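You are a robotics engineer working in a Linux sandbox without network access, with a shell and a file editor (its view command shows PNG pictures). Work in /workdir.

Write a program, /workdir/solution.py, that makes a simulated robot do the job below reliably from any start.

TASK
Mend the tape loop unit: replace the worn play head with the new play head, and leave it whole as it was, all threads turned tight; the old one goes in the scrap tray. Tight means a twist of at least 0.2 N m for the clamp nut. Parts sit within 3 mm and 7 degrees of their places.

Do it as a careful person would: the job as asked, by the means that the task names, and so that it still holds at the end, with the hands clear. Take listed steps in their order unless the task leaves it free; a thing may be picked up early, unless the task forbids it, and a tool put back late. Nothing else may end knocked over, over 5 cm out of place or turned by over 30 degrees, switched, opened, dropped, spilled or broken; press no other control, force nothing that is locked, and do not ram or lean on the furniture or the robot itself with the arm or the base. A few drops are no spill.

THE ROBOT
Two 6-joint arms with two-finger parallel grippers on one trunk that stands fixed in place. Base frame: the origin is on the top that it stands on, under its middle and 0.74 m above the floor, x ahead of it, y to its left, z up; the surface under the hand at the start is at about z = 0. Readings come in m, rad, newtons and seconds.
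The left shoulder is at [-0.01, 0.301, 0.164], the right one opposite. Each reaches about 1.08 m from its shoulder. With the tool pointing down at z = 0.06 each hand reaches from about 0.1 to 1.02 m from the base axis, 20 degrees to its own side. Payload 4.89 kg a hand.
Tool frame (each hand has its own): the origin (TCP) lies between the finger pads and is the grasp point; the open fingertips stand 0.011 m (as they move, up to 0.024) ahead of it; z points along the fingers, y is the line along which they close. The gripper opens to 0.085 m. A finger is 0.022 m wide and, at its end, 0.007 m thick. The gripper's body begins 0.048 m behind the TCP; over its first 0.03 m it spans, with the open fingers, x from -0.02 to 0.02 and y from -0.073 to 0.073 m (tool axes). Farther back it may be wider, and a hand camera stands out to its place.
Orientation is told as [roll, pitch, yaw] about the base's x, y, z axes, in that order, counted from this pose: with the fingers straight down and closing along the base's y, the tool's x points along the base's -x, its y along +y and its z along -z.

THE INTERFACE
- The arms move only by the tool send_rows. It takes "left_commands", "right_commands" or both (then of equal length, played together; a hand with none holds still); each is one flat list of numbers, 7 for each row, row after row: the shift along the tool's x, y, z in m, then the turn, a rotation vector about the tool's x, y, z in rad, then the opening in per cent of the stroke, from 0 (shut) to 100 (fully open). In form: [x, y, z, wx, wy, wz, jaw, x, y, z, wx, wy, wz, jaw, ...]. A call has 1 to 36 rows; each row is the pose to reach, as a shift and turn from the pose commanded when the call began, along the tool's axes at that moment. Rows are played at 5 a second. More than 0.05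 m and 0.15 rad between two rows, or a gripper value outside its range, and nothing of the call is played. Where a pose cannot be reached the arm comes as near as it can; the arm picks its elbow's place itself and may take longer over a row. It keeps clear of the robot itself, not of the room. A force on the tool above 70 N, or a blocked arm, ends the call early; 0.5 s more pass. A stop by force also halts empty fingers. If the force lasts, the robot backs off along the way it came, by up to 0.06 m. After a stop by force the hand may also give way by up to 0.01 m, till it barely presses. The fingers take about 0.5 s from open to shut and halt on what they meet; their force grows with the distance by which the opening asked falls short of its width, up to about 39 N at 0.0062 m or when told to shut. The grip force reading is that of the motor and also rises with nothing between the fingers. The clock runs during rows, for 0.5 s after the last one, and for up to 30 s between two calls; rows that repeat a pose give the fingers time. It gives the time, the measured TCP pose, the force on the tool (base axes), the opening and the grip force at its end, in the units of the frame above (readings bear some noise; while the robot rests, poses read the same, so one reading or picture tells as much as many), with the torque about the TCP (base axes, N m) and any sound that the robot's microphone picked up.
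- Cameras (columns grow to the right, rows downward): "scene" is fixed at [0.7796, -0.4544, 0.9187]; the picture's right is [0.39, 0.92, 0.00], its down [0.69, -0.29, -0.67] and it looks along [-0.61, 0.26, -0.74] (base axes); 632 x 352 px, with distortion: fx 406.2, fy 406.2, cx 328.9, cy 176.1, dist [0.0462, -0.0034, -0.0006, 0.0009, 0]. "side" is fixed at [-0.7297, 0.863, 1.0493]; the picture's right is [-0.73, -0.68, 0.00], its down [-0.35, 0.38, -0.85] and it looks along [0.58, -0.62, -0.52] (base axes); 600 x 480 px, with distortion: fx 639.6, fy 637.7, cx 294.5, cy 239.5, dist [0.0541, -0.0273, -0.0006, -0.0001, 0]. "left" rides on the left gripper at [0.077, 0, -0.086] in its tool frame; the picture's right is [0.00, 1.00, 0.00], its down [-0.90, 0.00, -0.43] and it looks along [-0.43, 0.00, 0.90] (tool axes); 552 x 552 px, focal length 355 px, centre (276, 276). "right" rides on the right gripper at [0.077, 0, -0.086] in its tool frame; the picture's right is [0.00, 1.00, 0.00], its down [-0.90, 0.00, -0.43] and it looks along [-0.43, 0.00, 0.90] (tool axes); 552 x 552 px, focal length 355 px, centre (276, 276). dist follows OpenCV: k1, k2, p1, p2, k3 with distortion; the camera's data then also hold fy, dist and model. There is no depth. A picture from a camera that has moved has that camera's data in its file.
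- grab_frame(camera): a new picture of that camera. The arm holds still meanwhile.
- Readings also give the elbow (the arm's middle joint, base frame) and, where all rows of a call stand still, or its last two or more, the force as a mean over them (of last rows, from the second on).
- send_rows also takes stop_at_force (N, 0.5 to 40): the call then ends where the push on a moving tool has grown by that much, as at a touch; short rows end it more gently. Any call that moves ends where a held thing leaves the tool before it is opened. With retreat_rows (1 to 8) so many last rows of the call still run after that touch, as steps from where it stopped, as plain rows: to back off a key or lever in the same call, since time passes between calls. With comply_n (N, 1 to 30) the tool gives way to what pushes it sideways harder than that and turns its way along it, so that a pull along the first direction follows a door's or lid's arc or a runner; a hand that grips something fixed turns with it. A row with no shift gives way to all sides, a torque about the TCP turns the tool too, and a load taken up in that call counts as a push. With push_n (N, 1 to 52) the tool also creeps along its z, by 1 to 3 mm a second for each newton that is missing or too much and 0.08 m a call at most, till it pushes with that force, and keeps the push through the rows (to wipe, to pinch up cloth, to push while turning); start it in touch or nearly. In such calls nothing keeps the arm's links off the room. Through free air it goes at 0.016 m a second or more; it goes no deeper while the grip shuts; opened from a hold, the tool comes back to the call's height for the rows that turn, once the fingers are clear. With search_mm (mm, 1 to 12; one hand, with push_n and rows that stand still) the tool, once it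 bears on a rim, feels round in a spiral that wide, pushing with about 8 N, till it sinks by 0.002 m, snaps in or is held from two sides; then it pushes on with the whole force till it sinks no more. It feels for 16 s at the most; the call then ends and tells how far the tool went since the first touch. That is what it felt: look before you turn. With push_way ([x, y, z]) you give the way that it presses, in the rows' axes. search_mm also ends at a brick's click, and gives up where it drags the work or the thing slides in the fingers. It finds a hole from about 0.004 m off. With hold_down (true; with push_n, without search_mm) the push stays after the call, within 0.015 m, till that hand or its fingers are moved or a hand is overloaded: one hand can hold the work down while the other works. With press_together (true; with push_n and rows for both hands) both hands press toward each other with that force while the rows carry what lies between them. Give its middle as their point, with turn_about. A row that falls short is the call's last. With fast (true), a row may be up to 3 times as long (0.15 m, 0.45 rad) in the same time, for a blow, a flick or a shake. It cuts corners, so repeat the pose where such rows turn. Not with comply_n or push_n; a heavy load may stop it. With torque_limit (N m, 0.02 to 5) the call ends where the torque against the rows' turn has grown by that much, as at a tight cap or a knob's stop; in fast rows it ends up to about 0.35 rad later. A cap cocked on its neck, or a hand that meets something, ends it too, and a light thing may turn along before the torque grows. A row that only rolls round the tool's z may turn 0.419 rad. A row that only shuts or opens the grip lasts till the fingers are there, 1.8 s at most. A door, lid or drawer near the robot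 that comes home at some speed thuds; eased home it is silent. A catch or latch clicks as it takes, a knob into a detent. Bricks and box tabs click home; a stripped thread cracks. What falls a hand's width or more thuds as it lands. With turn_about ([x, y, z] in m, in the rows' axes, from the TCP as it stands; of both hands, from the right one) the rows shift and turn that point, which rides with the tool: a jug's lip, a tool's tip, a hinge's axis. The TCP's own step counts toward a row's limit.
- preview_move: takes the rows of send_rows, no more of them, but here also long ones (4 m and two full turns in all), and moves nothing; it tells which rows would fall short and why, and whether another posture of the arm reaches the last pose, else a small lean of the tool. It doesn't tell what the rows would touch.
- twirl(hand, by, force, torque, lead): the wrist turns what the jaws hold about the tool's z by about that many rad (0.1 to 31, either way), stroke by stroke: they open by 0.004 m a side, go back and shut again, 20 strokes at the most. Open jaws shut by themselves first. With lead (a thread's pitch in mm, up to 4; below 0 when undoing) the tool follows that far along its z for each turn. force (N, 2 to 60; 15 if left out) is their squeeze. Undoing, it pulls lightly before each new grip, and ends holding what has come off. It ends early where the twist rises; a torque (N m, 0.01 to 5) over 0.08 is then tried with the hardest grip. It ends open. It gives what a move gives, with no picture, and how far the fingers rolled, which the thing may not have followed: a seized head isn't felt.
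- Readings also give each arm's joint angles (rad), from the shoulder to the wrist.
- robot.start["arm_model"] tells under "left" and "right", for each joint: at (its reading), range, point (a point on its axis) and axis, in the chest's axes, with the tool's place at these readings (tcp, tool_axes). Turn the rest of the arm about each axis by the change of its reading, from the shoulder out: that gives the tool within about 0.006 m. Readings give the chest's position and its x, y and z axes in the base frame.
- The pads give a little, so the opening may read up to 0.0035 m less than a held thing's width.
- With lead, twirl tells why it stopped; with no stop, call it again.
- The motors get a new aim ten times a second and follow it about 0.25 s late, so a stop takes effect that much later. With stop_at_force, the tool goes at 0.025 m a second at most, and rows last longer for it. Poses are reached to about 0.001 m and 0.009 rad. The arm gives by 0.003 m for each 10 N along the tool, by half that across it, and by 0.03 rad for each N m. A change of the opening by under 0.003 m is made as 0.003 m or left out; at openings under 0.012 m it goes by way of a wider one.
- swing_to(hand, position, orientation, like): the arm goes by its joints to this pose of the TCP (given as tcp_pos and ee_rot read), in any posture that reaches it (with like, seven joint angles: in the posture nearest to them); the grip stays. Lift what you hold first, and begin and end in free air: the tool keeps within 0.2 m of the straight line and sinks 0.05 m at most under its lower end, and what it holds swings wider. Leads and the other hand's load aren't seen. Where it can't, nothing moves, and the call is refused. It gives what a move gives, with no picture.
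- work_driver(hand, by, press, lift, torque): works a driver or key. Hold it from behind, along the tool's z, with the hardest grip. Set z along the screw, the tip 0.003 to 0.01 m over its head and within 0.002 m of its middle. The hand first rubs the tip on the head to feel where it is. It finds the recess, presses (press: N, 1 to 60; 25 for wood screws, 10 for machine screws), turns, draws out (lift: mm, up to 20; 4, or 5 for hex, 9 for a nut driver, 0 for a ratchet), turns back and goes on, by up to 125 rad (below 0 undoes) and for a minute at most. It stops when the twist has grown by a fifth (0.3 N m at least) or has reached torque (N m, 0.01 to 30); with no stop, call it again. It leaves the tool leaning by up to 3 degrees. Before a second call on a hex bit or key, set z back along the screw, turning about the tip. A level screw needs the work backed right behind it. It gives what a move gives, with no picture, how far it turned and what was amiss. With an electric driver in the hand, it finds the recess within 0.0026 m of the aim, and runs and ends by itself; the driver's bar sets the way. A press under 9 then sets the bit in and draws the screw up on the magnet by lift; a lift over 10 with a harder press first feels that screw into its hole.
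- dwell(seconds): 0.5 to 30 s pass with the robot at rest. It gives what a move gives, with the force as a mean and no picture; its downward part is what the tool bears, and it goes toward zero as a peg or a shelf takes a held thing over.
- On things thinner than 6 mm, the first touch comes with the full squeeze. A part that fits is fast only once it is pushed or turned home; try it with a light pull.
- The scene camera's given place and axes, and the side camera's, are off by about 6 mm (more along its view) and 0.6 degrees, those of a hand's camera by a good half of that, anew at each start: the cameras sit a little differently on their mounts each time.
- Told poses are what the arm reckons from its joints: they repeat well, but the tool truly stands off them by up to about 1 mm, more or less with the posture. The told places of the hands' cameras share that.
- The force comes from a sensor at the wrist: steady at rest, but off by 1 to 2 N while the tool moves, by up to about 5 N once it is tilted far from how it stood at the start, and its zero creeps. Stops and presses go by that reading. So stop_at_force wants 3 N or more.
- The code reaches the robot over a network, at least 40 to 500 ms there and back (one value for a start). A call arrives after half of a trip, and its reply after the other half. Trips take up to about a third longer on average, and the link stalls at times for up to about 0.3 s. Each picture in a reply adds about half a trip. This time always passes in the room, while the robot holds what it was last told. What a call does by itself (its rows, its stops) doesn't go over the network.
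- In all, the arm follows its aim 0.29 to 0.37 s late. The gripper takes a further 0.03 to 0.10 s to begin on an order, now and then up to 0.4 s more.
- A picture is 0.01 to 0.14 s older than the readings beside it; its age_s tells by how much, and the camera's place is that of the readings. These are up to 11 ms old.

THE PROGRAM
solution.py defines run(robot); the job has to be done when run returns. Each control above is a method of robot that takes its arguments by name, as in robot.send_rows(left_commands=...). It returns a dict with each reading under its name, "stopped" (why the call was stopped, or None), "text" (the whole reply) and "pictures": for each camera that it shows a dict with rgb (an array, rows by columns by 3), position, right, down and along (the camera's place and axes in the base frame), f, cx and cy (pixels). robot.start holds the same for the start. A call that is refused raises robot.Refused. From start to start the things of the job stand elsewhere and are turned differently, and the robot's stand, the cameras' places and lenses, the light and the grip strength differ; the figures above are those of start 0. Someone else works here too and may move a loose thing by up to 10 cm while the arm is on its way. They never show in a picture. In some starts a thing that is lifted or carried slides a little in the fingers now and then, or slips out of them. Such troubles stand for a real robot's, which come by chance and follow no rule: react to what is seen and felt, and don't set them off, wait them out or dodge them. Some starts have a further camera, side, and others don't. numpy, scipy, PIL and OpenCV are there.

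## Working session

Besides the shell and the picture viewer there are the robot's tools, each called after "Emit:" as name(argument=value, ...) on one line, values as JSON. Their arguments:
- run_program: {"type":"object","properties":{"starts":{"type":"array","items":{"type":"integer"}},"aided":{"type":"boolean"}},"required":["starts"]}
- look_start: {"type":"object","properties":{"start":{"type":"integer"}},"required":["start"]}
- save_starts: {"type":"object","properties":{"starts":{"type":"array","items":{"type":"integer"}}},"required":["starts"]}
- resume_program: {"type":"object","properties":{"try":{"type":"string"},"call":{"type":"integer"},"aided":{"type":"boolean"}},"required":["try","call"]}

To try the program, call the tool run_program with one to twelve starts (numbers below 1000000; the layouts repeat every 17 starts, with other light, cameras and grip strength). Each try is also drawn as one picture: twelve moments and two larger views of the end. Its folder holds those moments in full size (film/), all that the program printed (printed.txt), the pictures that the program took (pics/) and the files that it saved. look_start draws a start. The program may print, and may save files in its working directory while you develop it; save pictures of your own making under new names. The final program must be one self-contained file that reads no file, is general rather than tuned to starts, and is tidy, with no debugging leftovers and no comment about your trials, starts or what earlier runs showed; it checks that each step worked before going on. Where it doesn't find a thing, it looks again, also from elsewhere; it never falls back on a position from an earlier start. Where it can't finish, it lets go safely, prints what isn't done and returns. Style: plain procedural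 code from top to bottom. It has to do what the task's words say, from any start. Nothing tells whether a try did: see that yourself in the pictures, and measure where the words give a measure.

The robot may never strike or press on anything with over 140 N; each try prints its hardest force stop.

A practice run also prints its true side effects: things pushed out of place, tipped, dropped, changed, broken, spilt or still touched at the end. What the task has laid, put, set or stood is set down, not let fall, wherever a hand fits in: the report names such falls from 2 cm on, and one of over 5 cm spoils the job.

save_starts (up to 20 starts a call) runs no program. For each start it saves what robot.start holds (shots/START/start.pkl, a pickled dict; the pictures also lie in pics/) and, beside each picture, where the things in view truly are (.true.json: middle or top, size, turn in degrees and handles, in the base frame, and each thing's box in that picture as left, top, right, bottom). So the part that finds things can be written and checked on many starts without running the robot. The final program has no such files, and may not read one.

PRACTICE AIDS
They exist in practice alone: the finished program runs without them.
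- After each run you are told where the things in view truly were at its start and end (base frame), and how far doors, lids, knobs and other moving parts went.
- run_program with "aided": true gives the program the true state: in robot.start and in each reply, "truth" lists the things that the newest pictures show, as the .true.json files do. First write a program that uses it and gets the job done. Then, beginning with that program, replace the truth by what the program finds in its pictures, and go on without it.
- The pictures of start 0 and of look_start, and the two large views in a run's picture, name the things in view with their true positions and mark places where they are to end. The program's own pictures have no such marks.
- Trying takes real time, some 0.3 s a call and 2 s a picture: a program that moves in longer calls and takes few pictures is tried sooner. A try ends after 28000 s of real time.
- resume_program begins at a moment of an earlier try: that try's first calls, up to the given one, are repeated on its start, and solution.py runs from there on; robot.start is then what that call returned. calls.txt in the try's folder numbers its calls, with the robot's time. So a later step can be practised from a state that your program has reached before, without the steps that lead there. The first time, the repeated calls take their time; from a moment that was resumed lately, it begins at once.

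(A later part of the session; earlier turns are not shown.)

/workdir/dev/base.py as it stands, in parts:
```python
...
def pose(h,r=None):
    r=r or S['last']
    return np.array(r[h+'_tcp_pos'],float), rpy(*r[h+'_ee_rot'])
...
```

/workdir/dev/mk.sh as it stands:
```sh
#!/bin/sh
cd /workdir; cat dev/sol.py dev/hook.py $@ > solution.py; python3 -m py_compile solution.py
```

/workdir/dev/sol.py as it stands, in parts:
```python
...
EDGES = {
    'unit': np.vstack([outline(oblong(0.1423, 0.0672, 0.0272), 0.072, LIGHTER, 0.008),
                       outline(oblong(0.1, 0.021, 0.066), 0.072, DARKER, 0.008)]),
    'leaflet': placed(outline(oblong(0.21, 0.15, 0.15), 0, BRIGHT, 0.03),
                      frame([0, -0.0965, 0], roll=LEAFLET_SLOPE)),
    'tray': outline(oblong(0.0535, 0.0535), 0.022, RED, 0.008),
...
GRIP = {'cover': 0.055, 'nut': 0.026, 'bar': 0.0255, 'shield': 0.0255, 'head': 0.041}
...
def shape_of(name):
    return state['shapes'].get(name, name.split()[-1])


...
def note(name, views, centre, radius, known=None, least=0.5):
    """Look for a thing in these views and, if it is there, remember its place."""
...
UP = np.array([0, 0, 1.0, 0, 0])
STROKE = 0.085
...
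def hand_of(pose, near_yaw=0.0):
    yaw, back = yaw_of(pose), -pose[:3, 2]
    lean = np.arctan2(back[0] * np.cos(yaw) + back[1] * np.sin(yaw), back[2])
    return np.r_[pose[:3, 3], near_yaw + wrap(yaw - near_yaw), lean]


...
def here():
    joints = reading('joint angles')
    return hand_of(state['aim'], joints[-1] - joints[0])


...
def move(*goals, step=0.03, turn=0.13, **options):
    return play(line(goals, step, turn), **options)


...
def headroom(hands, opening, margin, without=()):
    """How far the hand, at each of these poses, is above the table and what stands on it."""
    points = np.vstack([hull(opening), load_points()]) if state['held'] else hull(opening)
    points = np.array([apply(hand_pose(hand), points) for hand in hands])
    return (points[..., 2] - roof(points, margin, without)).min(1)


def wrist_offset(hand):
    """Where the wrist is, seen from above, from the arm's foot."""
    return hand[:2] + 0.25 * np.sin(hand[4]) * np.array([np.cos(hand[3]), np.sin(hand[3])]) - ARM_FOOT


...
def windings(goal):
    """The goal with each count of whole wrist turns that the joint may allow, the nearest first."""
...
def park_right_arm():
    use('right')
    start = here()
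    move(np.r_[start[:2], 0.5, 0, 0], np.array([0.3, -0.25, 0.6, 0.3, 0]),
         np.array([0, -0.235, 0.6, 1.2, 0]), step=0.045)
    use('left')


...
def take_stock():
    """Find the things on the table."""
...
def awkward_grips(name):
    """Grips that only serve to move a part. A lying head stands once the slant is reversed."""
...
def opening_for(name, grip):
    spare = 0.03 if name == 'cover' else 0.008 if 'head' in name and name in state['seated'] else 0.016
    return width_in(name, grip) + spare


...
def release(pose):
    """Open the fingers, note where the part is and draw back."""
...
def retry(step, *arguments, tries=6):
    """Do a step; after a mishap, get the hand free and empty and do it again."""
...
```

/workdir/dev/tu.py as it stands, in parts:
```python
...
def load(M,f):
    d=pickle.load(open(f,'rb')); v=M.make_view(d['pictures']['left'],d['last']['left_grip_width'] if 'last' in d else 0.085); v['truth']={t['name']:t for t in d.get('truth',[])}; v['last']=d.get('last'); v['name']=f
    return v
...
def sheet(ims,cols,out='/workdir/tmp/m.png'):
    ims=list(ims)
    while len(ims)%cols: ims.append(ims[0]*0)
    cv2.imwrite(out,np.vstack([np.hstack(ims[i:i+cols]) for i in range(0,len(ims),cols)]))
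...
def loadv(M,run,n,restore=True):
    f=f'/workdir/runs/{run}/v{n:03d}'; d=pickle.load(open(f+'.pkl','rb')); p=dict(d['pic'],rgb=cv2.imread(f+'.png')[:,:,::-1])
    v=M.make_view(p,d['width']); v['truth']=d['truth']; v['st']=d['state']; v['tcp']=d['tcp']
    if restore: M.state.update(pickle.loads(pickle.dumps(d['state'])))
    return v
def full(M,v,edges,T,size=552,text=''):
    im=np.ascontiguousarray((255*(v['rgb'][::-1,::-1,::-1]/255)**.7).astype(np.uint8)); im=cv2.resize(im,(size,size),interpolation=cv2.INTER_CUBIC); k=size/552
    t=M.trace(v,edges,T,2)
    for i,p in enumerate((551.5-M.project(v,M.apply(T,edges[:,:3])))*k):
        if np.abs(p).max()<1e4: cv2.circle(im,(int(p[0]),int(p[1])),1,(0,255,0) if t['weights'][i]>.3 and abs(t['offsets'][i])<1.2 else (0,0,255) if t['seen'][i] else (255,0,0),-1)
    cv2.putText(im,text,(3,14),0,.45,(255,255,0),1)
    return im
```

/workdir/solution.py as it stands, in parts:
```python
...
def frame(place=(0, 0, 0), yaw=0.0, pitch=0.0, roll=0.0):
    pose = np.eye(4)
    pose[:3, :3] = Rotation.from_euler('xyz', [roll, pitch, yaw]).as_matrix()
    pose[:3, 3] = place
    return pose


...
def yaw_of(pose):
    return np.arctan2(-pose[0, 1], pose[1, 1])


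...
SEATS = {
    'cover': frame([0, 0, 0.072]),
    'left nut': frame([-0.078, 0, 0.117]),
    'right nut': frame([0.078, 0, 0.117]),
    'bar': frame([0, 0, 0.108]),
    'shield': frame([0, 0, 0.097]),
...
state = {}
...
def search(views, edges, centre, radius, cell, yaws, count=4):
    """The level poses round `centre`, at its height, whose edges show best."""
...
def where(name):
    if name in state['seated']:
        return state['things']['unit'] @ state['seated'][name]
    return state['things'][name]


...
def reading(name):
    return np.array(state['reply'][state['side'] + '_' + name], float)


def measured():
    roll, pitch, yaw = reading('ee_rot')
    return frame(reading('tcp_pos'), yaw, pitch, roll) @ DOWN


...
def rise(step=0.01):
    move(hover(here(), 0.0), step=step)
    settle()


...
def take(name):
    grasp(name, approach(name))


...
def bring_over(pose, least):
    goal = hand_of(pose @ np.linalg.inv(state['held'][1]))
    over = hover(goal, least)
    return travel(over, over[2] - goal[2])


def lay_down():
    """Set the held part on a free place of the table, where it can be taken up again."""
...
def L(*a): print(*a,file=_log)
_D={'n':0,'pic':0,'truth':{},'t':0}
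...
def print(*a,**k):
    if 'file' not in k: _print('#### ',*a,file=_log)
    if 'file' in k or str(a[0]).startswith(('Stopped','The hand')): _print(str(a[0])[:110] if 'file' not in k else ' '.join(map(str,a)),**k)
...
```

View /workdir/tmp/m.png

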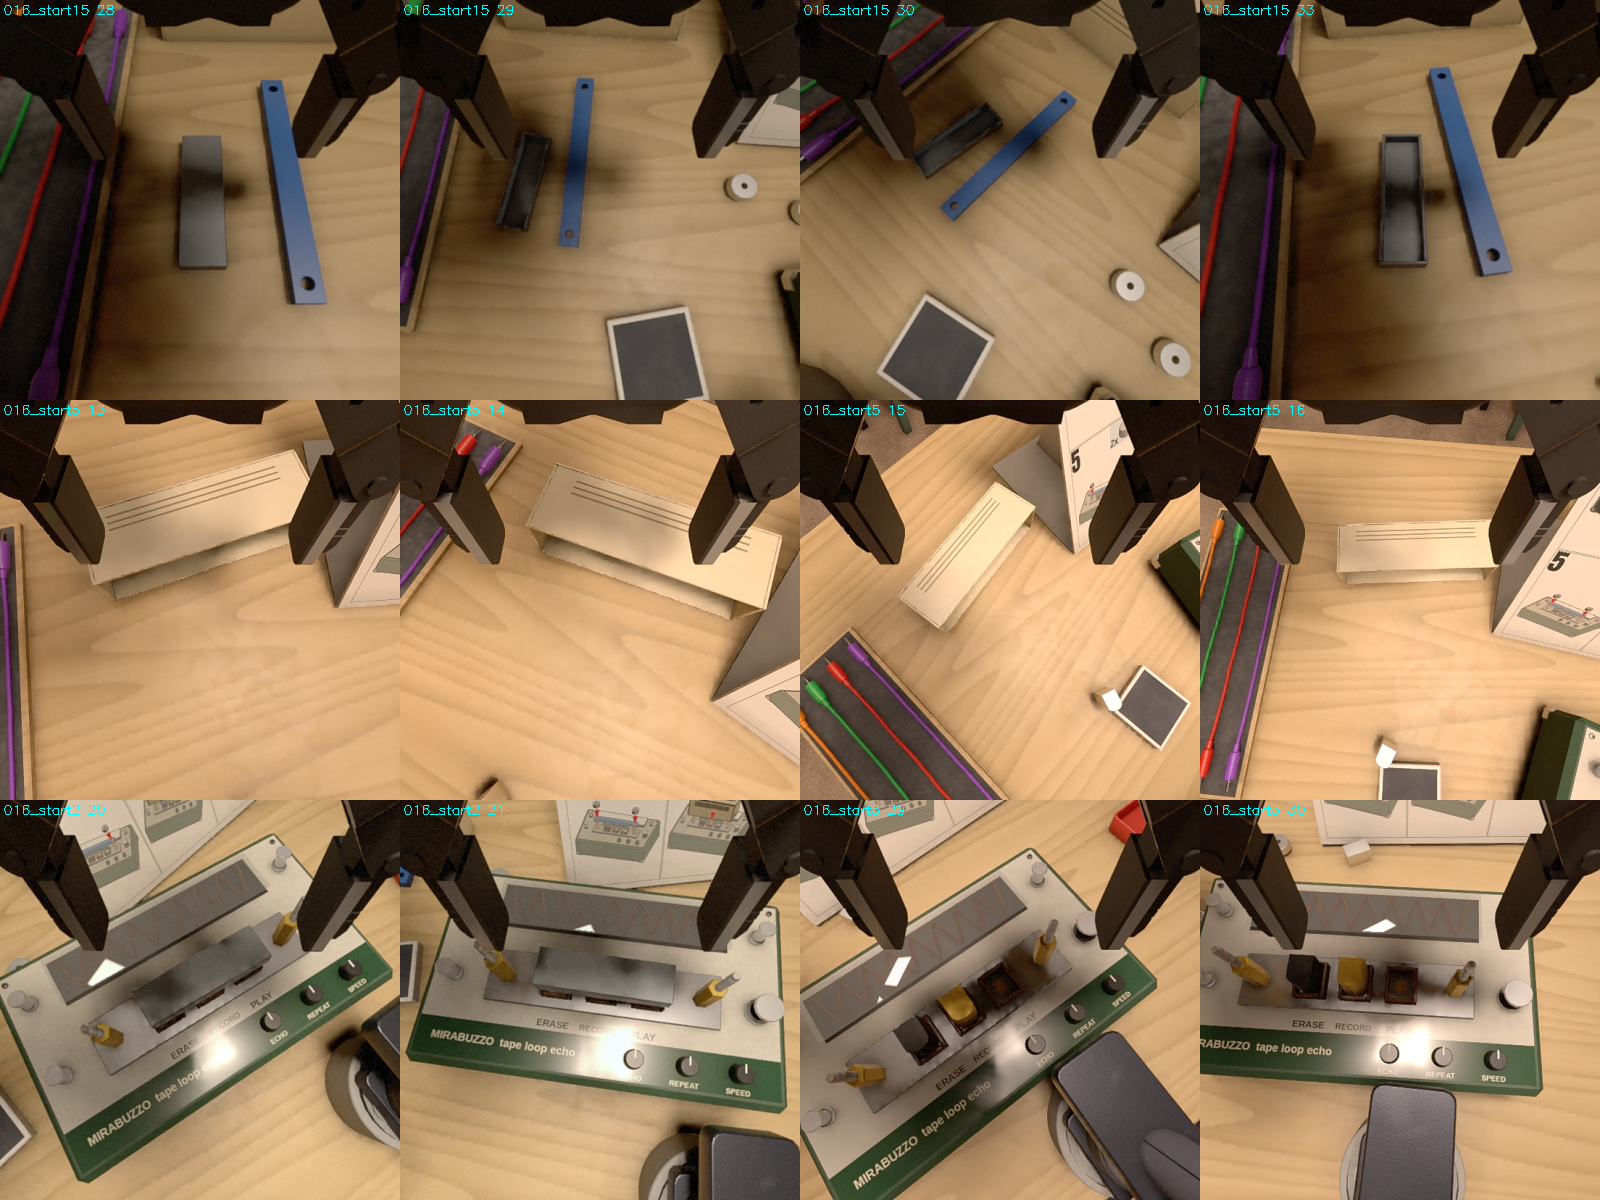

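```bash
cd /workdir; cat > dev/res.py <<'E'
# res.py run pic codefile : solution.py that restores the state saved with that picture and runs body() from codefile
import sys,pickle,base64,zlib,re,subprocess
run,n,code=sys.argv[1].replace('_','_start'),int(sys.argv[2]),sys.argv[3]
d=pickle.load(open(f'/workdir/runs/{run}/v{n:03d}.pkl','rb'))
call=[l.split()[0] for l in open(f'/workdir/runs/{run}/log.txt') if re.search(r'PIC %d$'%n,l)][0]
blob=base64.b64encode(zlib.compress(pickle.dumps(d['state']))).decode()
open('/workdir/tmp/x.py','w').write(f'''
import base64,zlib
def _run(robot):
    state.update(_pk.loads(zlib.decompress(base64.b64decode("{blob}"))),robot=robot)
    _D['n']={call}; _D['pic']={n}
    state['reply']=robot.dwell(seconds=0.5)
    body()
'''+open(code).read())
subprocess.run(['sh','/workdir/dev/mk.sh','/workdir/tmp/x.py']); print('resume',run,'call',call)
E
cat > tmp/b.py <<'E'
_so=set_opening
_pl=play
def set_opening(o):
    _so(0.0275 if o==0 else o); L('GRIPF',reading('grasp_force'),reading('grip_width'))
def play(hands,**o):
    try: return _pl(hands,**o)
    except Mishap:
        if 'left the tool' in str(state['reply']['stopped']):
            name,offset=state['held']; state['held']=None; pose=measured()@offset
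            state['things'][name]=frame([*pose[:2,3],0],yaw_of(pose)); state['lost'].add(name)
        raise
def body():
    for i in range(8):
        try:
            take('shield'); rise(); seat=where('unit')@SEATS['shield']
            bring_over(seat@frame([-.2,0,-.09]),.02); lay_down()
        except Mishap as e: print(e); rise()
E
python3 dev/res.py 016_15 28 tmp/b.py
```

```text
resume 016_start15 call 227
```

Emit:
resume_program(try="016_start15", call=227, aided=true)

```text
start 15: the program crashed; ended at 458 s after 17 calls; force stops 0; side effects: none; picture: runs/017_start15/film.png
truly, at the start (base frame, m): tape loop unit middle [0.225, 0.116, 0.066], turned -79.0 degrees; new play head middle [0.261, 0.415, 0.009], turned 97.0 degrees; head cover middle [0.213, 0.113, 0.105], turned -79.0 degrees; echo scrap top [0.264, -0.169, 0.004], turned -92.0 degrees; echo leaflet middle [0.506, 0.101, 0.133], turned -90.0 degrees; purple mini lead middle [0.395, 0.607, 0.011]; purple mini plug middle [0.549, 0.607, 0.014], turned -90.0 degrees; red mini lead middle [0.395, 0.639, 0.011]; red mini plug middle [0.549, 0.639, 0.014], turned -90.0 degrees; left lead board middle [0.395, 0.655, 0.004], turned -90.0 degrees; green mini lead middle [0.395, 0.671, 0.011]; green mini plug middle [0.549, 0.671, 0.014], turned -90.0 degrees; orange mini lead middle [0.395, 0.703, 0.011]; orange mini plug middle [0.549, 0.703, 0.014], turned -90.0 degrees; purple mini plug middle [0.242, 0.607, 0.014], turned 90.0 degrees; red mini plug middle [0.242, 0.639, 0.014], turned 90.0 degrees
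truly, at the end (base frame, m): tape loop unit middle [0.224, 0.116, 0.066], turned -79.0 degrees; erase head middle [0.206, 0.149, 0.091], turned -79.0 degrees; record head middle [0.213, 0.114, 0.091], turned -79.0 degrees; new play head middle [0.219, 0.078, 0.091], turned -79.0 degrees; head shield middle [0.369, 0.501, 0.006], turned -3.0 degrees; clamp bar middle [0.381, 0.47, 0.005], turned 0.0 degrees; clamp nut middle [0.36, 0.31, 0.007], turned -57.0 degrees; clamp nut middle [0.341, 0.249, 0.007], turned 76.0 degrees; head cover middle [0.56, 0.469, 0.033], turned -90.0 degrees; worn play head middle [0.262, -0.169, 0.019], turned -92.0 degrees; echo scrap top [0.264, -0.169, 0.004], turned -92.0 degrees; purple mini lead middle [0.395, 0.607, 0.011]; spare head pad middle [0.208, 0.389, 0.006], turned -76.0 degrees; red mini lead middle [0.395, 0.639, 0.011]; purple mini plug middle [0.242, 0.607, 0.014], turned 90.0 degrees; left lead board middle [0.395, 0.655, 0.004], turned -90.0 degrees
Traceback (most recent call last):
  File "solution.py", line 1254, in run
    try: _run(_Proxy(robot))
         ~~~~^^^^^^^^^^^^^^^
  File "solution.py", line 1263, in _run
    body()
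    ~~~~^^
  File "solution.py", line 1278, in body
    take('shield'); rise(); seat=where('unit')@SEATS['shield']
    ~~~~^^^^^^^^^^
  File "solution.py", line 899, in take
    grasp(name, approach(name))
                ~~~~~~~~^^^^^^
  File "solution.py", line 866, in approach
    raise Trouble(f'the hand cannot get at the {name}')
<run_path>.Trouble: the hand cannot get at the shield
```

```bash
cd /workdir; sed -e 's/stopped in row \([0-9]*\).*/STOP\1/' -e "s/'//g" -e 's/, / /g' runs/017_start15/log.txt | grep -v "^ *File\|^    \|Trace" | cut -c1-170 | head -30
```

```text
228 t441 _run_code<_run_module_as_main 0 {seconds: 0.5} [359.8 529.9 75.4] [-0.0 -0.0] F [-0.6 -0.7 -0.3] T -0.01 w 85.0  
230 t443 travel<go_over<approach 4  [359.8 529.9 75.4] [-0.0 -0.0] F [-0.6 -0.5 -0.4] T -0.01 w 85.0  
231 look<confirm<approach PIC 29
   FIND shield r 0.02 q 1.03 shield [360.3 530.8 0.0] -0.4 ERR [-0.7 0.8] -0.4 tilt 0 0.1s
232 t444 move<line_up<grasp 2  [360.4 530.8 75.6] [-0.0 -0.0] F [-0.9 -0.7 -0.9] T -0.01 w 45.2  
233 t447 move<grasp<take 11 {stop_at_force: 6} [360.6 530.8 25.2] [-0.0 -0.01] F [-0.1 0.0 0.1] T 0.0 w 45.2  
234 t448 set_opening<set_opening<grasp 1  [360.6 530.8 25.3] [-0.0 -0.01] F [0.5 0.1 0.3] T -0.01 w 29.3  
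GRIPF 18.7 0.0293
235 t450 move<rise<body 3  [360.5 530.6 47.2] [-0.0 -0.01] F [-0.2 -0.1 -0.8] T -0.02 w 29.3 IH [-1.0 0.0 -1.0] y1 t0 
237 t452 travel<bring_over<lay_down 12  [372.1 439.9 56.1] [0.0 -0.0] F [0.5 0.2 -0.3] T -0.01 w 27.7 IH [3.0 61.0 30.0] y-3 t0 STOP7
####  a move ended early: STOP7
238 t453 move<rise<body 1  [372.1 439.9 56.1] [0.0 -0.0] F [0.0 0.5 -0.3] T -0.01 w 27.7  
240 t455 travel<look_at<hunt 6  [369.2 439.6 142.9] [0.2 0.07] F [-0.4 0.0 -0.3] T -0.01 w 85.0  
241 look<look_at<hunt PIC 30
243 t458 travel<look_at<hunt 8  [369.7 438.5 142.6] [0.2 0.76] F [-0.5 0.2 -0.2] T 0.0 w 85.0  
244 look<look_at<hunt PIC 31
   FIND shield r 0.13 q 0.68 shield [369.1 500.8 0.0] -3.1 ERR [0.1 -0.2] -0.1 tilt 0 0.8s
<run_path>.Trouble: the hand cannot get at the shield
```

```bash
cd /workdir; cat > tmp/b.py <<'E'

GRIP['cover']=0.034
_so=set_opening
_pl=play
def set_opening(o):
    _so(0.0502 if o==0 and _D.get('light') else o)
def play(hands,**o):
    try: return _pl(hands,**o)
    except Mishap:
        if state['held'] and 'left the tool' in str(state['reply']['stopped']):
            name,offset=state['held']; state['held']=None; pose=measured()@offset
            state['things'][name]=frame([*pose[:2,3],0],yaw_of(pose)); state['lost'].add(name)
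        raise
def _run(robot):
    state.update(robot=robot, reply=robot.start, mount=np.eye(4), wood=np.zeros(3), held=None,
                 snapped=False, stood=np.zeros(3), things={}, shapes={}, lost=set(),
                 seated={name: seat for name, seat in SEATS.items() if name != 'new head'})
    park_right_arm(); take_stock(); retry(remove,'cover')
    for i in range(14):
        _D['light']=i%2==0
        L('LIFT',i,'light' if _D['light'] else 'hard')
        try:
            take('cover'); p=measured()@state['held'][1]; h=here()
            move(h+.02*UP,step=.01)
            state['reply']=robot.dwell(seconds=3)
            for k in range(4):
                move(h+.02*UP+[.012,0,0,0,0],h+.02*UP-[.012,0,0,0,0],h+.02*UP+[.012,0,0,0,0],h+.02*UP-[.012,0,0,0,0],h+.02*UP,step=.013)
            move(h-.01*UP,step=.003,stop_at_force=4); release(p)
        except Mishap as e: print(e); rise()
        except Trouble as e: print(e); return
E
sh dev/mk.sh tmp/b.py
```

```text
(no output)
```

Emit:
run_program(starts=[3,5,15,11,7], aided=true)

```text
start 3: the program ran to its end; ended at 548 s after 276 calls; force stops 0; side effects: none; picture: runs/018_start3/film.png
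truly, at the start (base frame, m): tape loop unit middle [0.157, 0.052, 0.066], turned -88.0 degrees; new play head middle [0.236, 0.359, 0.009], turned 158.0 degrees; head cover middle [0.145, 0.052, 0.105], turned -88.0 degrees; echo scrap top [0.217, -0.296, 0.004], turned -84.0 degrees; echo leaflet middle [0.466, -0.059, 0.133], turned -84.0 degrees
truly, at the end (base frame, m): tape loop unit middle [0.157, 0.052, 0.066], turned -88.0 degrees; erase head middle [0.144, 0.088, 0.091], turned -88.0 degrees; record head middle [0.145, 0.052, 0.091], turned -88.0 degrees; new play head middle [0.236, 0.359, 0.009], turned 158.0 degrees; head shield middle [0.145, 0.052, 0.103], turned -88.0 degrees; clamp bar middle [0.145, 0.052, 0.113], turned -88.0 degrees; clamp nut middle [0.142, 0.13, 0.124], turned -88.0 degrees; clamp nut middle [0.148, -0.026, 0.124], turned -88.0 degrees; head cover middle [0.582, 0.424, 0.033], turned -2.0 degrees; worn play head middle [0.147, 0.016, 0.091], turned -88.0 degrees; echo scrap top [0.217, -0.296, 0.004], turned -84.0 degrees; purple mini plug middle [0.548, 0.507, 0.014], turned -90.0 degrees; red mini plug middle [0.548, 0.539, 0.014], turned -90.0 degrees; green mini plug middle [0.548, 0.571, 0.014], turned -90.0 degrees; orange mini plug middle [0.548, 0.603, 0.014], turned -90.0 degrees; purple mini lead middle [0.395, 0.507, 0.011]

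start 5: the program ran to its end; ended at 588 s after 323 calls; force stops 0; side effects: lead board left was pushed out of place; skiff lead red was pushed out of place; skiff lead orange was pushed out of place; skiff lead green was pushed out of place; skiff lead purple was pushed out of place; picture: runs/018_start5/film.png
truly, at the start (base frame, m): tape loop unit middle [0.215, 0.029, 0.066], turned -108.0 degrees; new play head middle [0.279, 0.333, 0.015], turned -112.0 degrees; head cover middle [0.203, 0.033, 0.105], turned -108.0 degrees; echo scrap top [0.247, -0.288, 0.004], turned -69.0 degrees; red kids t-shirt middle [0.452, -0.518, 0.044], its own corners (two of the hem, then the upper outer ends) [[0.446, -0.458, 0.01], [0.46, -0.519, 0.006], [0.349, -0.561, 0.005], [0.534, -0.471, 0.005]], the middle of its top edge [0.422, -0.563, 0.009], 16% lying open; echo leaflet middle [0.495, -0.013, 0.133], turned -98.0 degrees; merch bin middle [0.44, -0.513, 0.043], turned -90.0 degrees
truly, at the end (base frame, m): tape loop unit middle [0.214, 0.029, 0.066], turned -108.0 degrees; new play head middle [0.279, 0.333, 0.015], turned -112.0 degrees; head shield middle [0.203, 0.033, 0.103], turned -108.0 degrees; clamp bar middle [0.203, 0.033, 0.113], turned -108.0 degrees; clamp nut middle [0.227, 0.107, 0.124], turned -108.0 degrees; clamp nut middle [0.179, -0.041, 0.124], turned -108.0 degrees; head cover middle [0.447, 0.461, 0.033], turned 176.0 degrees; echo scrap top [0.247, -0.288, 0.004], turned -69.0 degrees; purple mini plug middle [0.459, 0.539, 0.014], turned -87.0 degrees; red mini plug middle [0.459, 0.569, 0.014], turned -86.0 degrees; green mini plug middle [0.459, 0.6, 0.014], turned -86.0 degrees; purple mini lead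 middle [0.306, 0.53, 0.011]; orange mini plug middle [0.459, 0.632, 0.014], turned -86.0 degrees; red mini lead middle [0.306, 0.561, 0.011]; left lead board middle [0.305, 0.587, 0.004], turned -87.0 degrees; green mini lead middle [0.306, 0.593, 0.011]

start 15: the program ran to its end; ended at 396 s after 239 calls; force stops 0; side effects: none; picture: runs/018_start15/film.png
truly, at the start (base frame, m): tape loop unit middle [0.225, 0.116, 0.066], turned -79.0 degrees; new play head middle [0.261, 0.415, 0.009], turned 97.0 degrees; head cover middle [0.213, 0.113, 0.105], turned -79.0 degrees; echo scrap top [0.264, -0.169, 0.004], turned -92.0 degrees; echo leaflet middle [0.506, 0.101, 0.133], turned -90.0 degrees; purple mini lead middle [0.395, 0.607, 0.011]; purple mini plug middle [0.549, 0.607, 0.014], turned -90.0 degrees; red mini lead middle [0.395, 0.639, 0.011]; red mini plug middle [0.549, 0.639, 0.014], turned -90.0 degrees; left lead board middle [0.395, 0.655, 0.004], turned -90.0 degrees; green mini lead middle [0.395, 0.671, 0.011]; green mini plug middle [0.549, 0.671, 0.014], turned -90.0 degrees; orange mini lead middle [0.395, 0.703, 0.011]; orange mini plug middle [0.549, 0.703, 0.014], turned -90.0 degrees; purple mini plug middle [0.242, 0.607, 0.014], turned 90.0 degrees; red mini plug middle [0.242, 0.639, 0.014], turned 90.0 degrees
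truly, at the end (base frame, m): tape loop unit middle [0.225, 0.116, 0.066], turned -79.0 degrees; erase head middle [0.206, 0.149, 0.091], turned -79.0 degrees; record head middle [0.213, 0.113, 0.091], turned -79.0 degrees; new play head middle [0.261, 0.415, 0.009], turned 97.0 degrees; head shield middle [0.213, 0.113, 0.103], turned -79.0 degrees; clamp bar middle [0.213, 0.113, 0.113], turned -79.0 degrees; clamp nut middle [0.198, 0.19, 0.124], turned -79.0 degrees; clamp nut middle [0.228, 0.037, 0.124], turned -79.0 degrees; head cover middle [0.555, 0.469, 0.033], turned -84.0 degrees; worn play head middle [0.22, 0.078, 0.091], turned -79.0 degrees; echo scrap top [0.264, -0.169, 0.004], turned -92.0 degrees; purple mini plug middle [0.549, 0.607, 0.014], turned -90.0 degrees; red mini plug middle [0.549, 0.639, 0.014], turned -90.0 degrees; green mini plug middle [0.549, 0.671, 0.014], turned -90.0 degrees; purple mini lead middle [0.395, 0.607, 0.011]; orange mini plug middle [0.549, 0.703, 0.014], turned -90.0 degrees

start 11: the program ran to its end; ended at 528 s after 292 calls; force stops 1, the hardest at 70 N; side effects: none; picture: runs/018_start11/film.png
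truly, at the start (base frame, m): tape loop unit middle [0.198, 0.034, 0.066], turned -89.0 degrees; new play head middle [0.29, 0.335, 0.011], turned 82.0 degrees; head cover middle [0.186, 0.033, 0.105], turned -89.0 degrees; echo scrap top [0.243, -0.311, 0.004], turned -115.0 degrees; echo leaflet middle [0.493, -0.051, 0.133], turned -107.0 degrees; red kids t-shirt middle [0.452, -0.518, 0.044], its own corners (two of the hem, then the upper outer ends) [[0.446, -0.458, 0.01], [0.46, -0.519, 0.006], [0.349, -0.561, 0.005], [0.534, -0.471, 0.005]], the middle of its top edge [0.422, -0.563, 0.009], 16% lying open; scrap tray middle [0.243, -0.311, 0.011], turned -115.0 degrees; purple mini plug middle [0.549, 0.507, 0.014], turned -90.0 degrees
truly, at the end (base frame, m): tape loop unit middle [0.198, 0.034, 0.066], turned -89.0 degrees; erase head middle [0.185, 0.069, 0.091], turned -89.0 degrees; record head middle [0.186, 0.033, 0.091], turned -89.0 degrees; new play head middle [0.29, 0.335, 0.011], turned 82.0 degrees; head shield middle [0.186, 0.033, 0.103], turned -89.0 degrees; clamp bar middle [0.186, 0.033, 0.113], turned -89.0 degrees; clamp nut middle [0.184, 0.111, 0.124], turned -89.0 degrees; clamp nut middle [0.187, -0.045, 0.124], turned -89.0 degrees; head cover middle [0.656, 0.329, 0.033], turned -92.0 degrees; worn play head middle [0.186, -0.003, 0.091], turned -89.0 degrees; echo scrap top [0.243, -0.311, 0.004], turned -115.0 degrees; purple mini plug middle [0.549, 0.507, 0.014], turned -90.0 degrees; red mini plug middle [0.549, 0.539, 0.014], turned -90.0 degrees; green mini plug middle [0.549, 0.571, 0.014], turned -90.0 degrees; orange mini plug middle [0.549, 0.603, 0.014], turned -90.0 degrees; purple mini lead middle [0.395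, 0.507, 0.011]

start 7: the program ran to its end; ended at 449 s after 248 calls; force stops 0; side effects: none; picture: runs/018_start7/film.png
truly, at the start (base frame, m): tape loop unit middle [0.172, 0.089, 0.066], turned -83.0 degrees; new play head middle [0.273, 0.403, 0.009], turned 65.0 degrees; head cover middle [0.16, 0.088, 0.105], turned -83.0 degrees; echo scrap top [0.233, -0.19, 0.004], turned -75.0 degrees; echo leaflet middle [0.464, 0.057, 0.133], turned -80.0 degrees
truly, at the end (base frame, m): tape loop unit middle [0.172, 0.089, 0.066], turned -83.0 degrees; erase head middle [0.156, 0.124, 0.091], turned -83.0 degrees; record head middle [0.16, 0.088, 0.091], turned -83.0 degrees; new play head middle [0.273, 0.403, 0.009], turned 65.0 degrees; head shield middle [0.16, 0.088, 0.103], turned -83.0 degrees; clamp bar middle [0.16, 0.088, 0.113], turned -83.0 degrees; clamp nut middle [0.151, 0.165, 0.124], turned -83.0 degrees; clamp nut middle [0.17, 0.011, 0.124], turned -83.0 degrees; head cover middle [0.601, 0.389, 0.033], turned -91.0 degrees; worn play head middle [0.165, 0.052, 0.091], turned -83.0 degrees; echo scrap top [0.233, -0.19, 0.004], turned -75.0 degrees; purple mini plug middle [0.549, 0.607, 0.014], turned -90.0 degrees; red mini plug middle [0.549, 0.639, 0.014], turned -90.0 degrees; green mini plug middle [0.549, 0.671, 0.014], turned -90.0 degrees; purple mini lead middle [0.395, 0.607, 0.011]; orange mini plug middle [0.549, 0.703, 0.014], turned -90.0 degrees
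```

```bash
cd /workdir; python3 - <<'E'
import re,glob
for f in sorted(glob.glob('runs/018*/log.txt')):
    print(f); row=[]
    for l in open(f):
        if l.startswith('LIFT') or l.startswith('==== STEP'):
            if row and (any(c in ' '.join(row) for c in '#S') or any(abs(int(x))>2 for x in row[1:] if re.fullmatch(r'-?\d+',x))): print('  ',' '.join(row))
            row=[l.strip()[5:].replace(' ','')]
        m=re.search(r'IH \[(.*?)\] y(\S+) t(\S+)',l)
        if m:
            v=[float(x) for x in m[1].split(',')]; row.append('%d'%v[2]+('/x%d,y%d,t%s'%(v[0],v[1],m[3]) if max(abs(v[0]),abs(v[1]),float(m[3]))>2 else '')+('S' if 'left the tool' in l else ''))
        if l.startswith('####'): row.append('#'+l[6:40].strip())
    print('  last',' '.join(row))
E
grep -n "MOVED\|70 N\|above" runs/018_start5/log.txt runs/018_start11/log.txt | cut -c1-220 | head
```

```text
runs/018_start11/log.txt
   STEPremovecovert50.1 #Trying again, as the fingers did n #Trying again, as the fingers did n #Trying again, as the fingers did n 0 1 0 1 1 0
   0light #the fingers did not close on the c
   3hard #the fingers did not close on the c
   4light #the fingers did not close on the c
   5hard #the fingers did not close on the c
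   6light #the fingers did not close on the c
   7hard #the fingers did not close on the c
   9hard #the fingers did not close on the c
   10light #the fingers did not close on the c
   11hard #the fingers did not close on the c
   12light #a move ended early: stopped in row
  last 13hard #the fingers did not close on the c
runs/018_start15/log.txt
   STEPremovecovert45.4 -1 0 -1 0 -1 -1
   0light #the fingers did not close on the c
   3hard #the fingers did not close on the c
   4light #the fingers did not close on the c
   5hard #the fingers did not close on the c
   6light #the fingers did not close on the c
   7hard #the fingers did not close on the c
   8light #the fingers did not close on the c
   9hard #the fingers did not close on the c
   10light #the fingers did not close on the c
   11hard #the fingers did not close on the c
  last 13hard #the fingers did not close on the c
runs/018_start3/log.txt
   STEPremovecovert49.8 #Trying again, as the fingers did n 0 0 0 0 0 -1
   7hard 19 19 19 19 19 19 19
  last 13hard 0 0 0 0 0 1 0
runs/018_start5/log.txt
   STEPremovecovert50.5 -1 -1 29/x-4,y-1,t0 30/x-4,y0,t0 30/x-4,y-1,t0 29/x-4,y0,t0 29/x-4,y0,t0 29/x-3,y0,t0 29/x-3,y0,t0 29/x-4,y0,t0 29/x-4,y0,t0 30/x-4,y0,t0 30/x-4,y0,t0 29/x-4,y0,t0 29/x-4,y0,t0 29/x-3,y0,t0 29/x-3,y0,t0 29/x-4,y0,t0 29/x-4,y0,t0 29/x-4,y0,t0 29/x-3,y0,t0 29/x-4,y0,t0 29/x-4,y0,t0 29/x-4,y0,t0 29/x-4,y0,t0 29/x-3,y0,t0 29/x-4,y0,t0 29/x-4,y0,t0 29/x-4,y0,t0 29/x-3,y0,t0 29/x-4,y-1,t0 29/x-3,y0,t0 29/x-3,y0,t0 29/x-3,y0,t0 29/x-3,y0,t0 30/x-4,y0,t0 29/x-4,y0,t0 29/x-4,y0,t0 29/x-4,y0,t0 29/x-4,y0,t0 29/x-4,y0,t0 29/x-4,y0,t0 29/x-4,y1,t0 29/x-4,y0,t0 29/x-4,y0,t0 29/x-4,y0,t0 29/x-4,y0,t0 30/x-3,y0,t0 29/x-4,y0,t0 29/x-4,y0,t0 29/x-4,y0,t0 29/x-4,y0,t0 29/x-4,y0,t0 29/x-4,y0,t0 29/x-3,y0,t0 29/x-4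,y0,t0 29/x-4,y0,t0 29/x-3,y0,t0 29/x-3,y0,t0 29/x-4,y-1,t0 29/x-4,y0,t0 29/x-4,y1,t0 29/x-4,y1,t0 29/x-3,y0,t0 29/x-4,y0,t0 29/x-3,y0,t0 29/x-3,y0,t0 29/x-4,y0,t0 29/x-4,y0,t0 29/x-4,y0,t0
   2light #the fingers did not close on the c
   7hard #the fingers did not close on the c
   8light #the fingers did not close on the c
   9hard #the fingers did not close on the c
   10light #the fingers did not close on the c
   11hard #the fingers did not close on the c
  last 13hard #the fingers did not close on the c
runs/018_start7/log.txt
   STEPremovecovert47.7 0 0 0 0 -1 -1
   12light #the fingers did not close on the c
  last 13hard #the fingers did not close on the c
runs/018_start5/log.txt:52:   !!MOVED left lead board [0.395, 0.555, 0.004] -90.0 0 -> [0.302, 0.547, 0.004] -101.0 0
runs/018_start5/log.txt:61:   !!MOVED left lead board [0.302, 0.547, 0.004] -101.0 0 -> [0.303, 0.558, 0.004] -97.0 0
runs/018_start5/log.txt:66:   !!MOVED left lead board [0.303, 0.558, 0.004] -97.0 0 -> [0.306, 0.566, 0.004] -94.0 0
runs/018_start5/log.txt:83:   !!MOVED left lead board [0.306, 0.566, 0.004] -94.0 0 -> [0.307, 0.58, 0.004] -89.0 0
runs/018_start5/log.txt:108:   !!MOVED left lead board [0.307, 0.58, 0.004] -89.0 0 -> [0.305, 0.587, 0.004] -87.0 0
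runs/018_start5/log.txt:291:   !!MOVED head cover [0.447, 0.455, 0.033] 178.0 0 -> [0.447, 0.459, 0.033] 177.0 0
runs/018_start11/log.txt:288:283 t512 set_opening<set_opening<grasp 1  [655.0, 329.5, 34.9] [0.0, -1.6] F [-0.3, -0.3, 1.2] T 0.01 w 54.9  stops so far: 1, the hardest at 70 N stopped in row 1 (left hand): the force on t
runs/018_start11/log.txt:289:####  a move ended early: stopped in row 1 (left hand): the force on the tool passed its limit at 70 N (the readings are from after the stop); the commanded pose is now the measured one
runs/018_start11/log.txt:290:   !!MOVED head cover [0.654, 0.33, 0.033] -91.0 0 -> [0.654, 0.329, 0.107] -91.0 0
runs/018_start11/log.txt:291:284 t515 move<rise 8  [654.6, 329.5, 108.7] [0.0, -1.6] F [0.1, -0.8, -1.8] T -0.01 w 54.9  stops so far: 1, the hardest at 70 N
```

```bash
cd /workdir; F='s/stopped in row \([0-9]*\).*/STOP\1/;s/, / /g;s/move<//;s/\.0\b//g;s/the left tool went since the first touch//;s/ T [-0-9.]*//'; for s in 9 16; do echo "--- $s"; grep -B5 "did not go" runs/016_start$s/log.txt | grep -v "look<\|preview\|^--\|line_up" | sed -e "$F" -e "s/'//g" | cut -c1-175; done; grep -B4 -A1 "MOVED echo" runs/016_start9/log.txt | sed -e "$F" | cut -c1-170; echo; tail -22 runs/016_start1/log.txt | sed -e "$F" | cut -c1-120 | uniq -c -f1; grep -h "set_opening<grasp" runs/018*/log.txt | awk '{for(i=1;i<=NF;i++) if($i=="w") printf "%s ",$(i+1)}'
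```

```text
--- 9
   FIT confirm q 0.90 [-0.1 0.2 -0 -0.1 -0.1 1]
346 t735 fit_in<refit 34 {stop_at_force: 4} [204.2 0.5 172.9] [-0 -1.43] F [-0.2 -0.9 0.9] w 52.4 IH [-44 -0 -0] y-0 t0 STOP19
347 t752 push<fit_in<refit 3 {push_n: 6 search_mm: 4} [202.1 -0.5 172.3] [0 -1.44] F [0.4 -3.3 4.9] w 52.4 IH [-44 -1 -0] y-0 t0 : [-0.002 -0.0009 -0.0003]
348 t753 push<fit_in 1  [201.8 0.2 172.6] [0 -1.44] F [0.3 -2.5 2.5] w 52.4 IH [-44 -0 0] y-0 t0 
####  Trying again as the cover did not go into its seat.
   FIT confirm q 0.88 [-0.1 0.2 -0 -0.1 -0.1 1.1]
380 t819 fit_in<refit 34 {stop_at_force: 4} [203.3 0.1 186.3] [0 -1.43] F [0.7 -2 -0.7] w 52.1 IH [-23 -1 0] y0 t0 STOP14
381 t836 push<fit_in<refit 3 {push_n: 6 search_mm: 4} [207.5 -6.3 180.6] [0.05 -1.36] F [1.4 2.6 4.6] w 52.1 IH [-24 -0 1] y0 t4 : [0.0041 -0.006 -0.0049]
382 t837 push<fit_in 1  [207.4 -6.7 181.4] [0.04 -1.36] F [1 2 2.4] w 52.1 IH [-24 -0 -0] y0 t3 
####  Trying again as the cover did not go into its seat.
--- 16
   FIT confirm q 0.96 [0.2 0.1 0.1 -0 0.3 -0.3]
201 t418 fit_in<refit 31 {stop_at_force: 4} [201.3 13.6 123.1] [-0 -3.14] F [0.6 -0.3 0.1] w 18.1 IH [0 1 6] y-0 t3 STOP29
202 t436 push<fit_in<refit 3 {push_n: 6 search_mm: 4} [201.9 12.3 122.7] [0 -3.12] F [6.4 4.7 4.6] w 18.1 IH [-1 1 5] y-0 t1 : [0.0007 -0.0009 -0.0006]
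203 t436 push<fit_in 1  [201.7 12.5 122.7] [0.01 -3.12] F [7.4 3.6 1.3] w 18.1 IH [-1 1 5] y-0 t1 
####  Trying again as the new head did not go into its seat.
   FIT confirm q 0.46 [-0.1 0.3 0 -0 0.1 -1.2]
379 t812 fit_in<refit 34 {stop_at_force: 4} [199.7 49.5 136.2] [-0 -1.57] F [0 -0.8 0.1] w 52.1 IH [-1 0 5] y-0 t0 STOP31
380 t819 push<fit_in<refit 3 {push_n: 6 search_mm: 4} [201 50.8 133.7] [-0 -1.57] F [0.2 -1.4 0.5] w 52.1 IH [-1 0 5] y0 t0 : [0.0012 0.0013 -0.0024] STOP3
381 t820 push<fit_in 1  [201 50.8 133.7] [-0 -1.57] F [-0.2 -1.1 0.2] w 52.1 IH [-1 0 5] y0 t0 
####  Trying again as the cover did not go into its seat.
   FIT confirm q 0.44 [0 -0.1 -0 0 0 -0.4]
414 t888 fit_in<refit 34 {stop_at_force: 4} [200.6 49.9 136.9] [0 -1.57] F [-0.7 1.2 -1] w 52.1 IH [-2 0 7] y-0 t1 STOP30
415 t906 push<fit_in<refit 3 {push_n: 6 search_mm: 4} [201 51 135] [-0.02 -1.55] F [0.5 1.1 3.2] w 52.5 IH [-1 0 7] y-0 t0 : [0.0001 0.0008 0]
416 t907 push<fit_in 1  [201 51 135] [-0.02 -1.55] F [0.8 1.3 2.9] w 52.5 IH [-1 0 7] y-0 t0 
####  Trying again as the cover did not go into its seat.
338 t714 line_up<grasp 3  [600.6 372.5 109.3] [0 -0.01] F [-0.2 -0.3 -0.5] w 82.1  
339 t717 grasp<take 11 {'stop_at_force': 6} [600.3 372.9 55.5] [0 -0.01] F [0 -0.4 -0.2] w 82.1  
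340 t719 set_opening<grasp<take 1  [600.2 372.9 55.8] [0 -0.01] F [-0.5 -0.4 -0.2] w 52.4  
341 t721 rise<fit_in 4  [599.8 372.9 85.1] [0 -0.01] F [-0.2 -0.1 -1.6] w 52.4 IH [-43 -1 -0] y-1 t0 
   !!MOVED echo leaflet [0.483 -0.115 0.133] -82 0 -> [0.476 -0.126 0.133] -79 0
343 t729 travel<bring_over<fit_in 36  [203.3 -0.4 222.7] [0 -1.43] F [-0.3 -0.3 -1.3] w 52.4 IH [-44 -0 -1] y-0 t0 

      3 32 preview:  row 14 15 16 17 (row 14: the arm would meet the robot's body; short b
      3 35 preview:  row 12 13 14 15 (row 12: the arm would meet the robot's body; short b
      2 38 preview:  row 10 11 12 13 14 15 (row 10: the arm would meet the robot's body;
      4 40 preview:  row 12 13 14 15 (row 12: the arm would meet the robot's body; short b
      3 44 preview:  row 14 15 16 17 (row 14: the arm would meet the robot's body; short b
      1 47 preview:  row 10 11 12 13 (row 10: the arm would meet the robot's body; short b
      1 48 preview:  row 9 10 11 12 13 (row 9: the arm would meet the robot's body; short
      1 49 preview:  row 12 13 14 (row 12: the arm would meet the robot's body; short by 0.
      1 ####  Stopped as the hand cannot get at the new head. Not done: stand the new head up; take off the cover; take off the 
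      1 50 t60 rise<let_go 1  [214.4 329.5 142.4] [0.2 0.18] F [0.1 1.3 -0.3] w 85.1  
      1 52 t63 travel<let_go<_run_code 10  [360.7 329.6 419.5] [0.2 0] F [-0.5 0.9 -0.7] w 85.1  
      1 ==== END t 63.3 mount [2 0.3 -8.3 6.1 1.3 -0.2]
55.2 82.0 55.7 82.0 55.2 82.0 54.9 56.0 82.9 54.9 54.9 55.7 82.3 55.7 82.3 55.2 82.0 55.7 82.3 55.7 82.0 54.9 55.2 82.0 55.2 82.9 56.3 82.0 54.9 55.2 82.0 54.2 55.0 82.3 54.2 54.2 55.4 82.7 55.4 82.7 55.0 82.3 55.4 82.7 55.0 82.3 55.0 82.3 55.0 82.3 55.4 82.7 55.4 82.7 54.2 55.0 82.3 55.1 82.9 54.8 54.5 54.5 54.5 54.8 54.5 54.8 54.8 54.8 54.8 54.5 54.8 54.8 54.5 54.8 54.8 54.5 54.8 55.3 82.8 54.8 54.8 54.8 54.8 55.3 82.8 55.5 82.5 55.3 82.8 55.3 82.0 55.3 82.8 54.8 55.3 82.8 54.8 54.5 54.5 54.8 54.8 54.8 54.8 54.8 54.8 54.5 54.8 54.8 54.5 55.1 82.1 55.1 82.9 
```

```bash
cd /workdir/dev; grep -E "PIC|FIND new|preview" ../runs/016_start1/log.txt | sed -n '12,22p' | cut -c1-150; cat > t10.py <<'E'
from tu import *
import sol as M
from sol import *
n=max(int(f[-7:-4]) for f in glob.glob('../runs/016_start1/v*.pkl'))
vs=[loadv(M,'016_start1',k) for k in (n-1,n)]; note('new head',vs,where('new head')[:3,3],.13)
name='new head'; print(shape_of(name),where(name)[:3,3],yaw_of(where(name)),where('pad')[:3,3])
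for g in awkward_grips(name):
    goal=hand_of(where(name)@g); h=headroom([goal],opening_for(name,g),.004,[name])[0]
    if h>-.001:
        state['reply']={}; o=goal+UP*max(.05,.02-headroom([goal],STROKE,.025)[0])
        print('yaw %.2f lean %.2f h %.3f wr %.3f z %.3f'%(goal[3],goal[4],h,np.linalg.norm(wrist_offset(goal)),o[2]),len(windings(goal)))
sheet([full(M,v,EDGES[shape_of(name)],where(name),500) for v in vs],2)
E
python3 t10.py
```

```text
   FIND new head r 0.13 q 0.78 head on its side [215.1, 330.1, 0.0] -90.0 ERR [-3.9, 0.1] -7.0 tilt 90 1.0s
32 preview:  row 14, 15, 16, 17 (row 14: the arm would meet the robot's body; short b
33 preview:  row 14, 15, 16, 17 (row 14: the arm would meet the robot's body; short b
34 preview:  row 14, 15, 16, 17 (row 14: the arm would meet the robot's body; short b
35 preview:  row 12, 13, 14, 15 (row 12: the arm would meet the robot's body; short b
36 preview:  row 12, 13, 14, 15 (row 12: the arm would meet the robot's body; short b
37 preview:  row 12, 13, 14, 15 (row 12: the arm would meet the robot's body; short b
38 preview:  row 10, 11, 12, 13, 14, 15 (row 10: the arm would meet the robot's body;
39 preview:  row 10, 11, 12, 13, 14, 15 (row 10: the arm would meet the robot's body;
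40 preview:  row 12, 13, 14, 15 (row 12: the arm would meet the robot's body; short b
41 preview:  row 12, 13, 14, 15 (row 12: the arm would meet the robot's body; short b
head on its side [0.22 0.33 0.  ] -1.5707469153082885 [0.22 0.39 0.  ]
yaw -1.57 lean 0.00 h 0.003 wr 0.178 z 0.077 1
yaw 1.57 lean 0.00 h 0.003 wr 0.178 z 0.089 1
yaw 1.57 lean 0.35 h 0.003 wr 0.155 z 0.079 0
yaw 1.57 lean 0.60 h 0.003 wr 0.169 z 0.079 0
yaw 1.57 lean 0.80 h 0.003 wr 0.190 z 0.078 1
yaw -1.57 lean -0.35 h 0.003 wr 0.155 z 0.079 0
yaw -1.22 lean 0.00 h 0.003 wr 0.178 z 0.077 1
yaw 1.92 lean 0.00 h 0.003 wr 0.178 z 0.089 1
yaw 1.92 lean 0.35 h 0.003 wr 0.123 z 0.079 0
yaw 1.92 lean 0.60 h 0.003 wr 0.118 z 0.079 0
yaw 1.92 lean 0.80 h 0.003 wr 0.131 z 0.078 0
yaw -1.22 lean -0.35 h 0.003 wr 0.123 z 0.079 0
yaw 1.22 lean 0.80 h 0.003 wr 0.243 z 0.078 1
```

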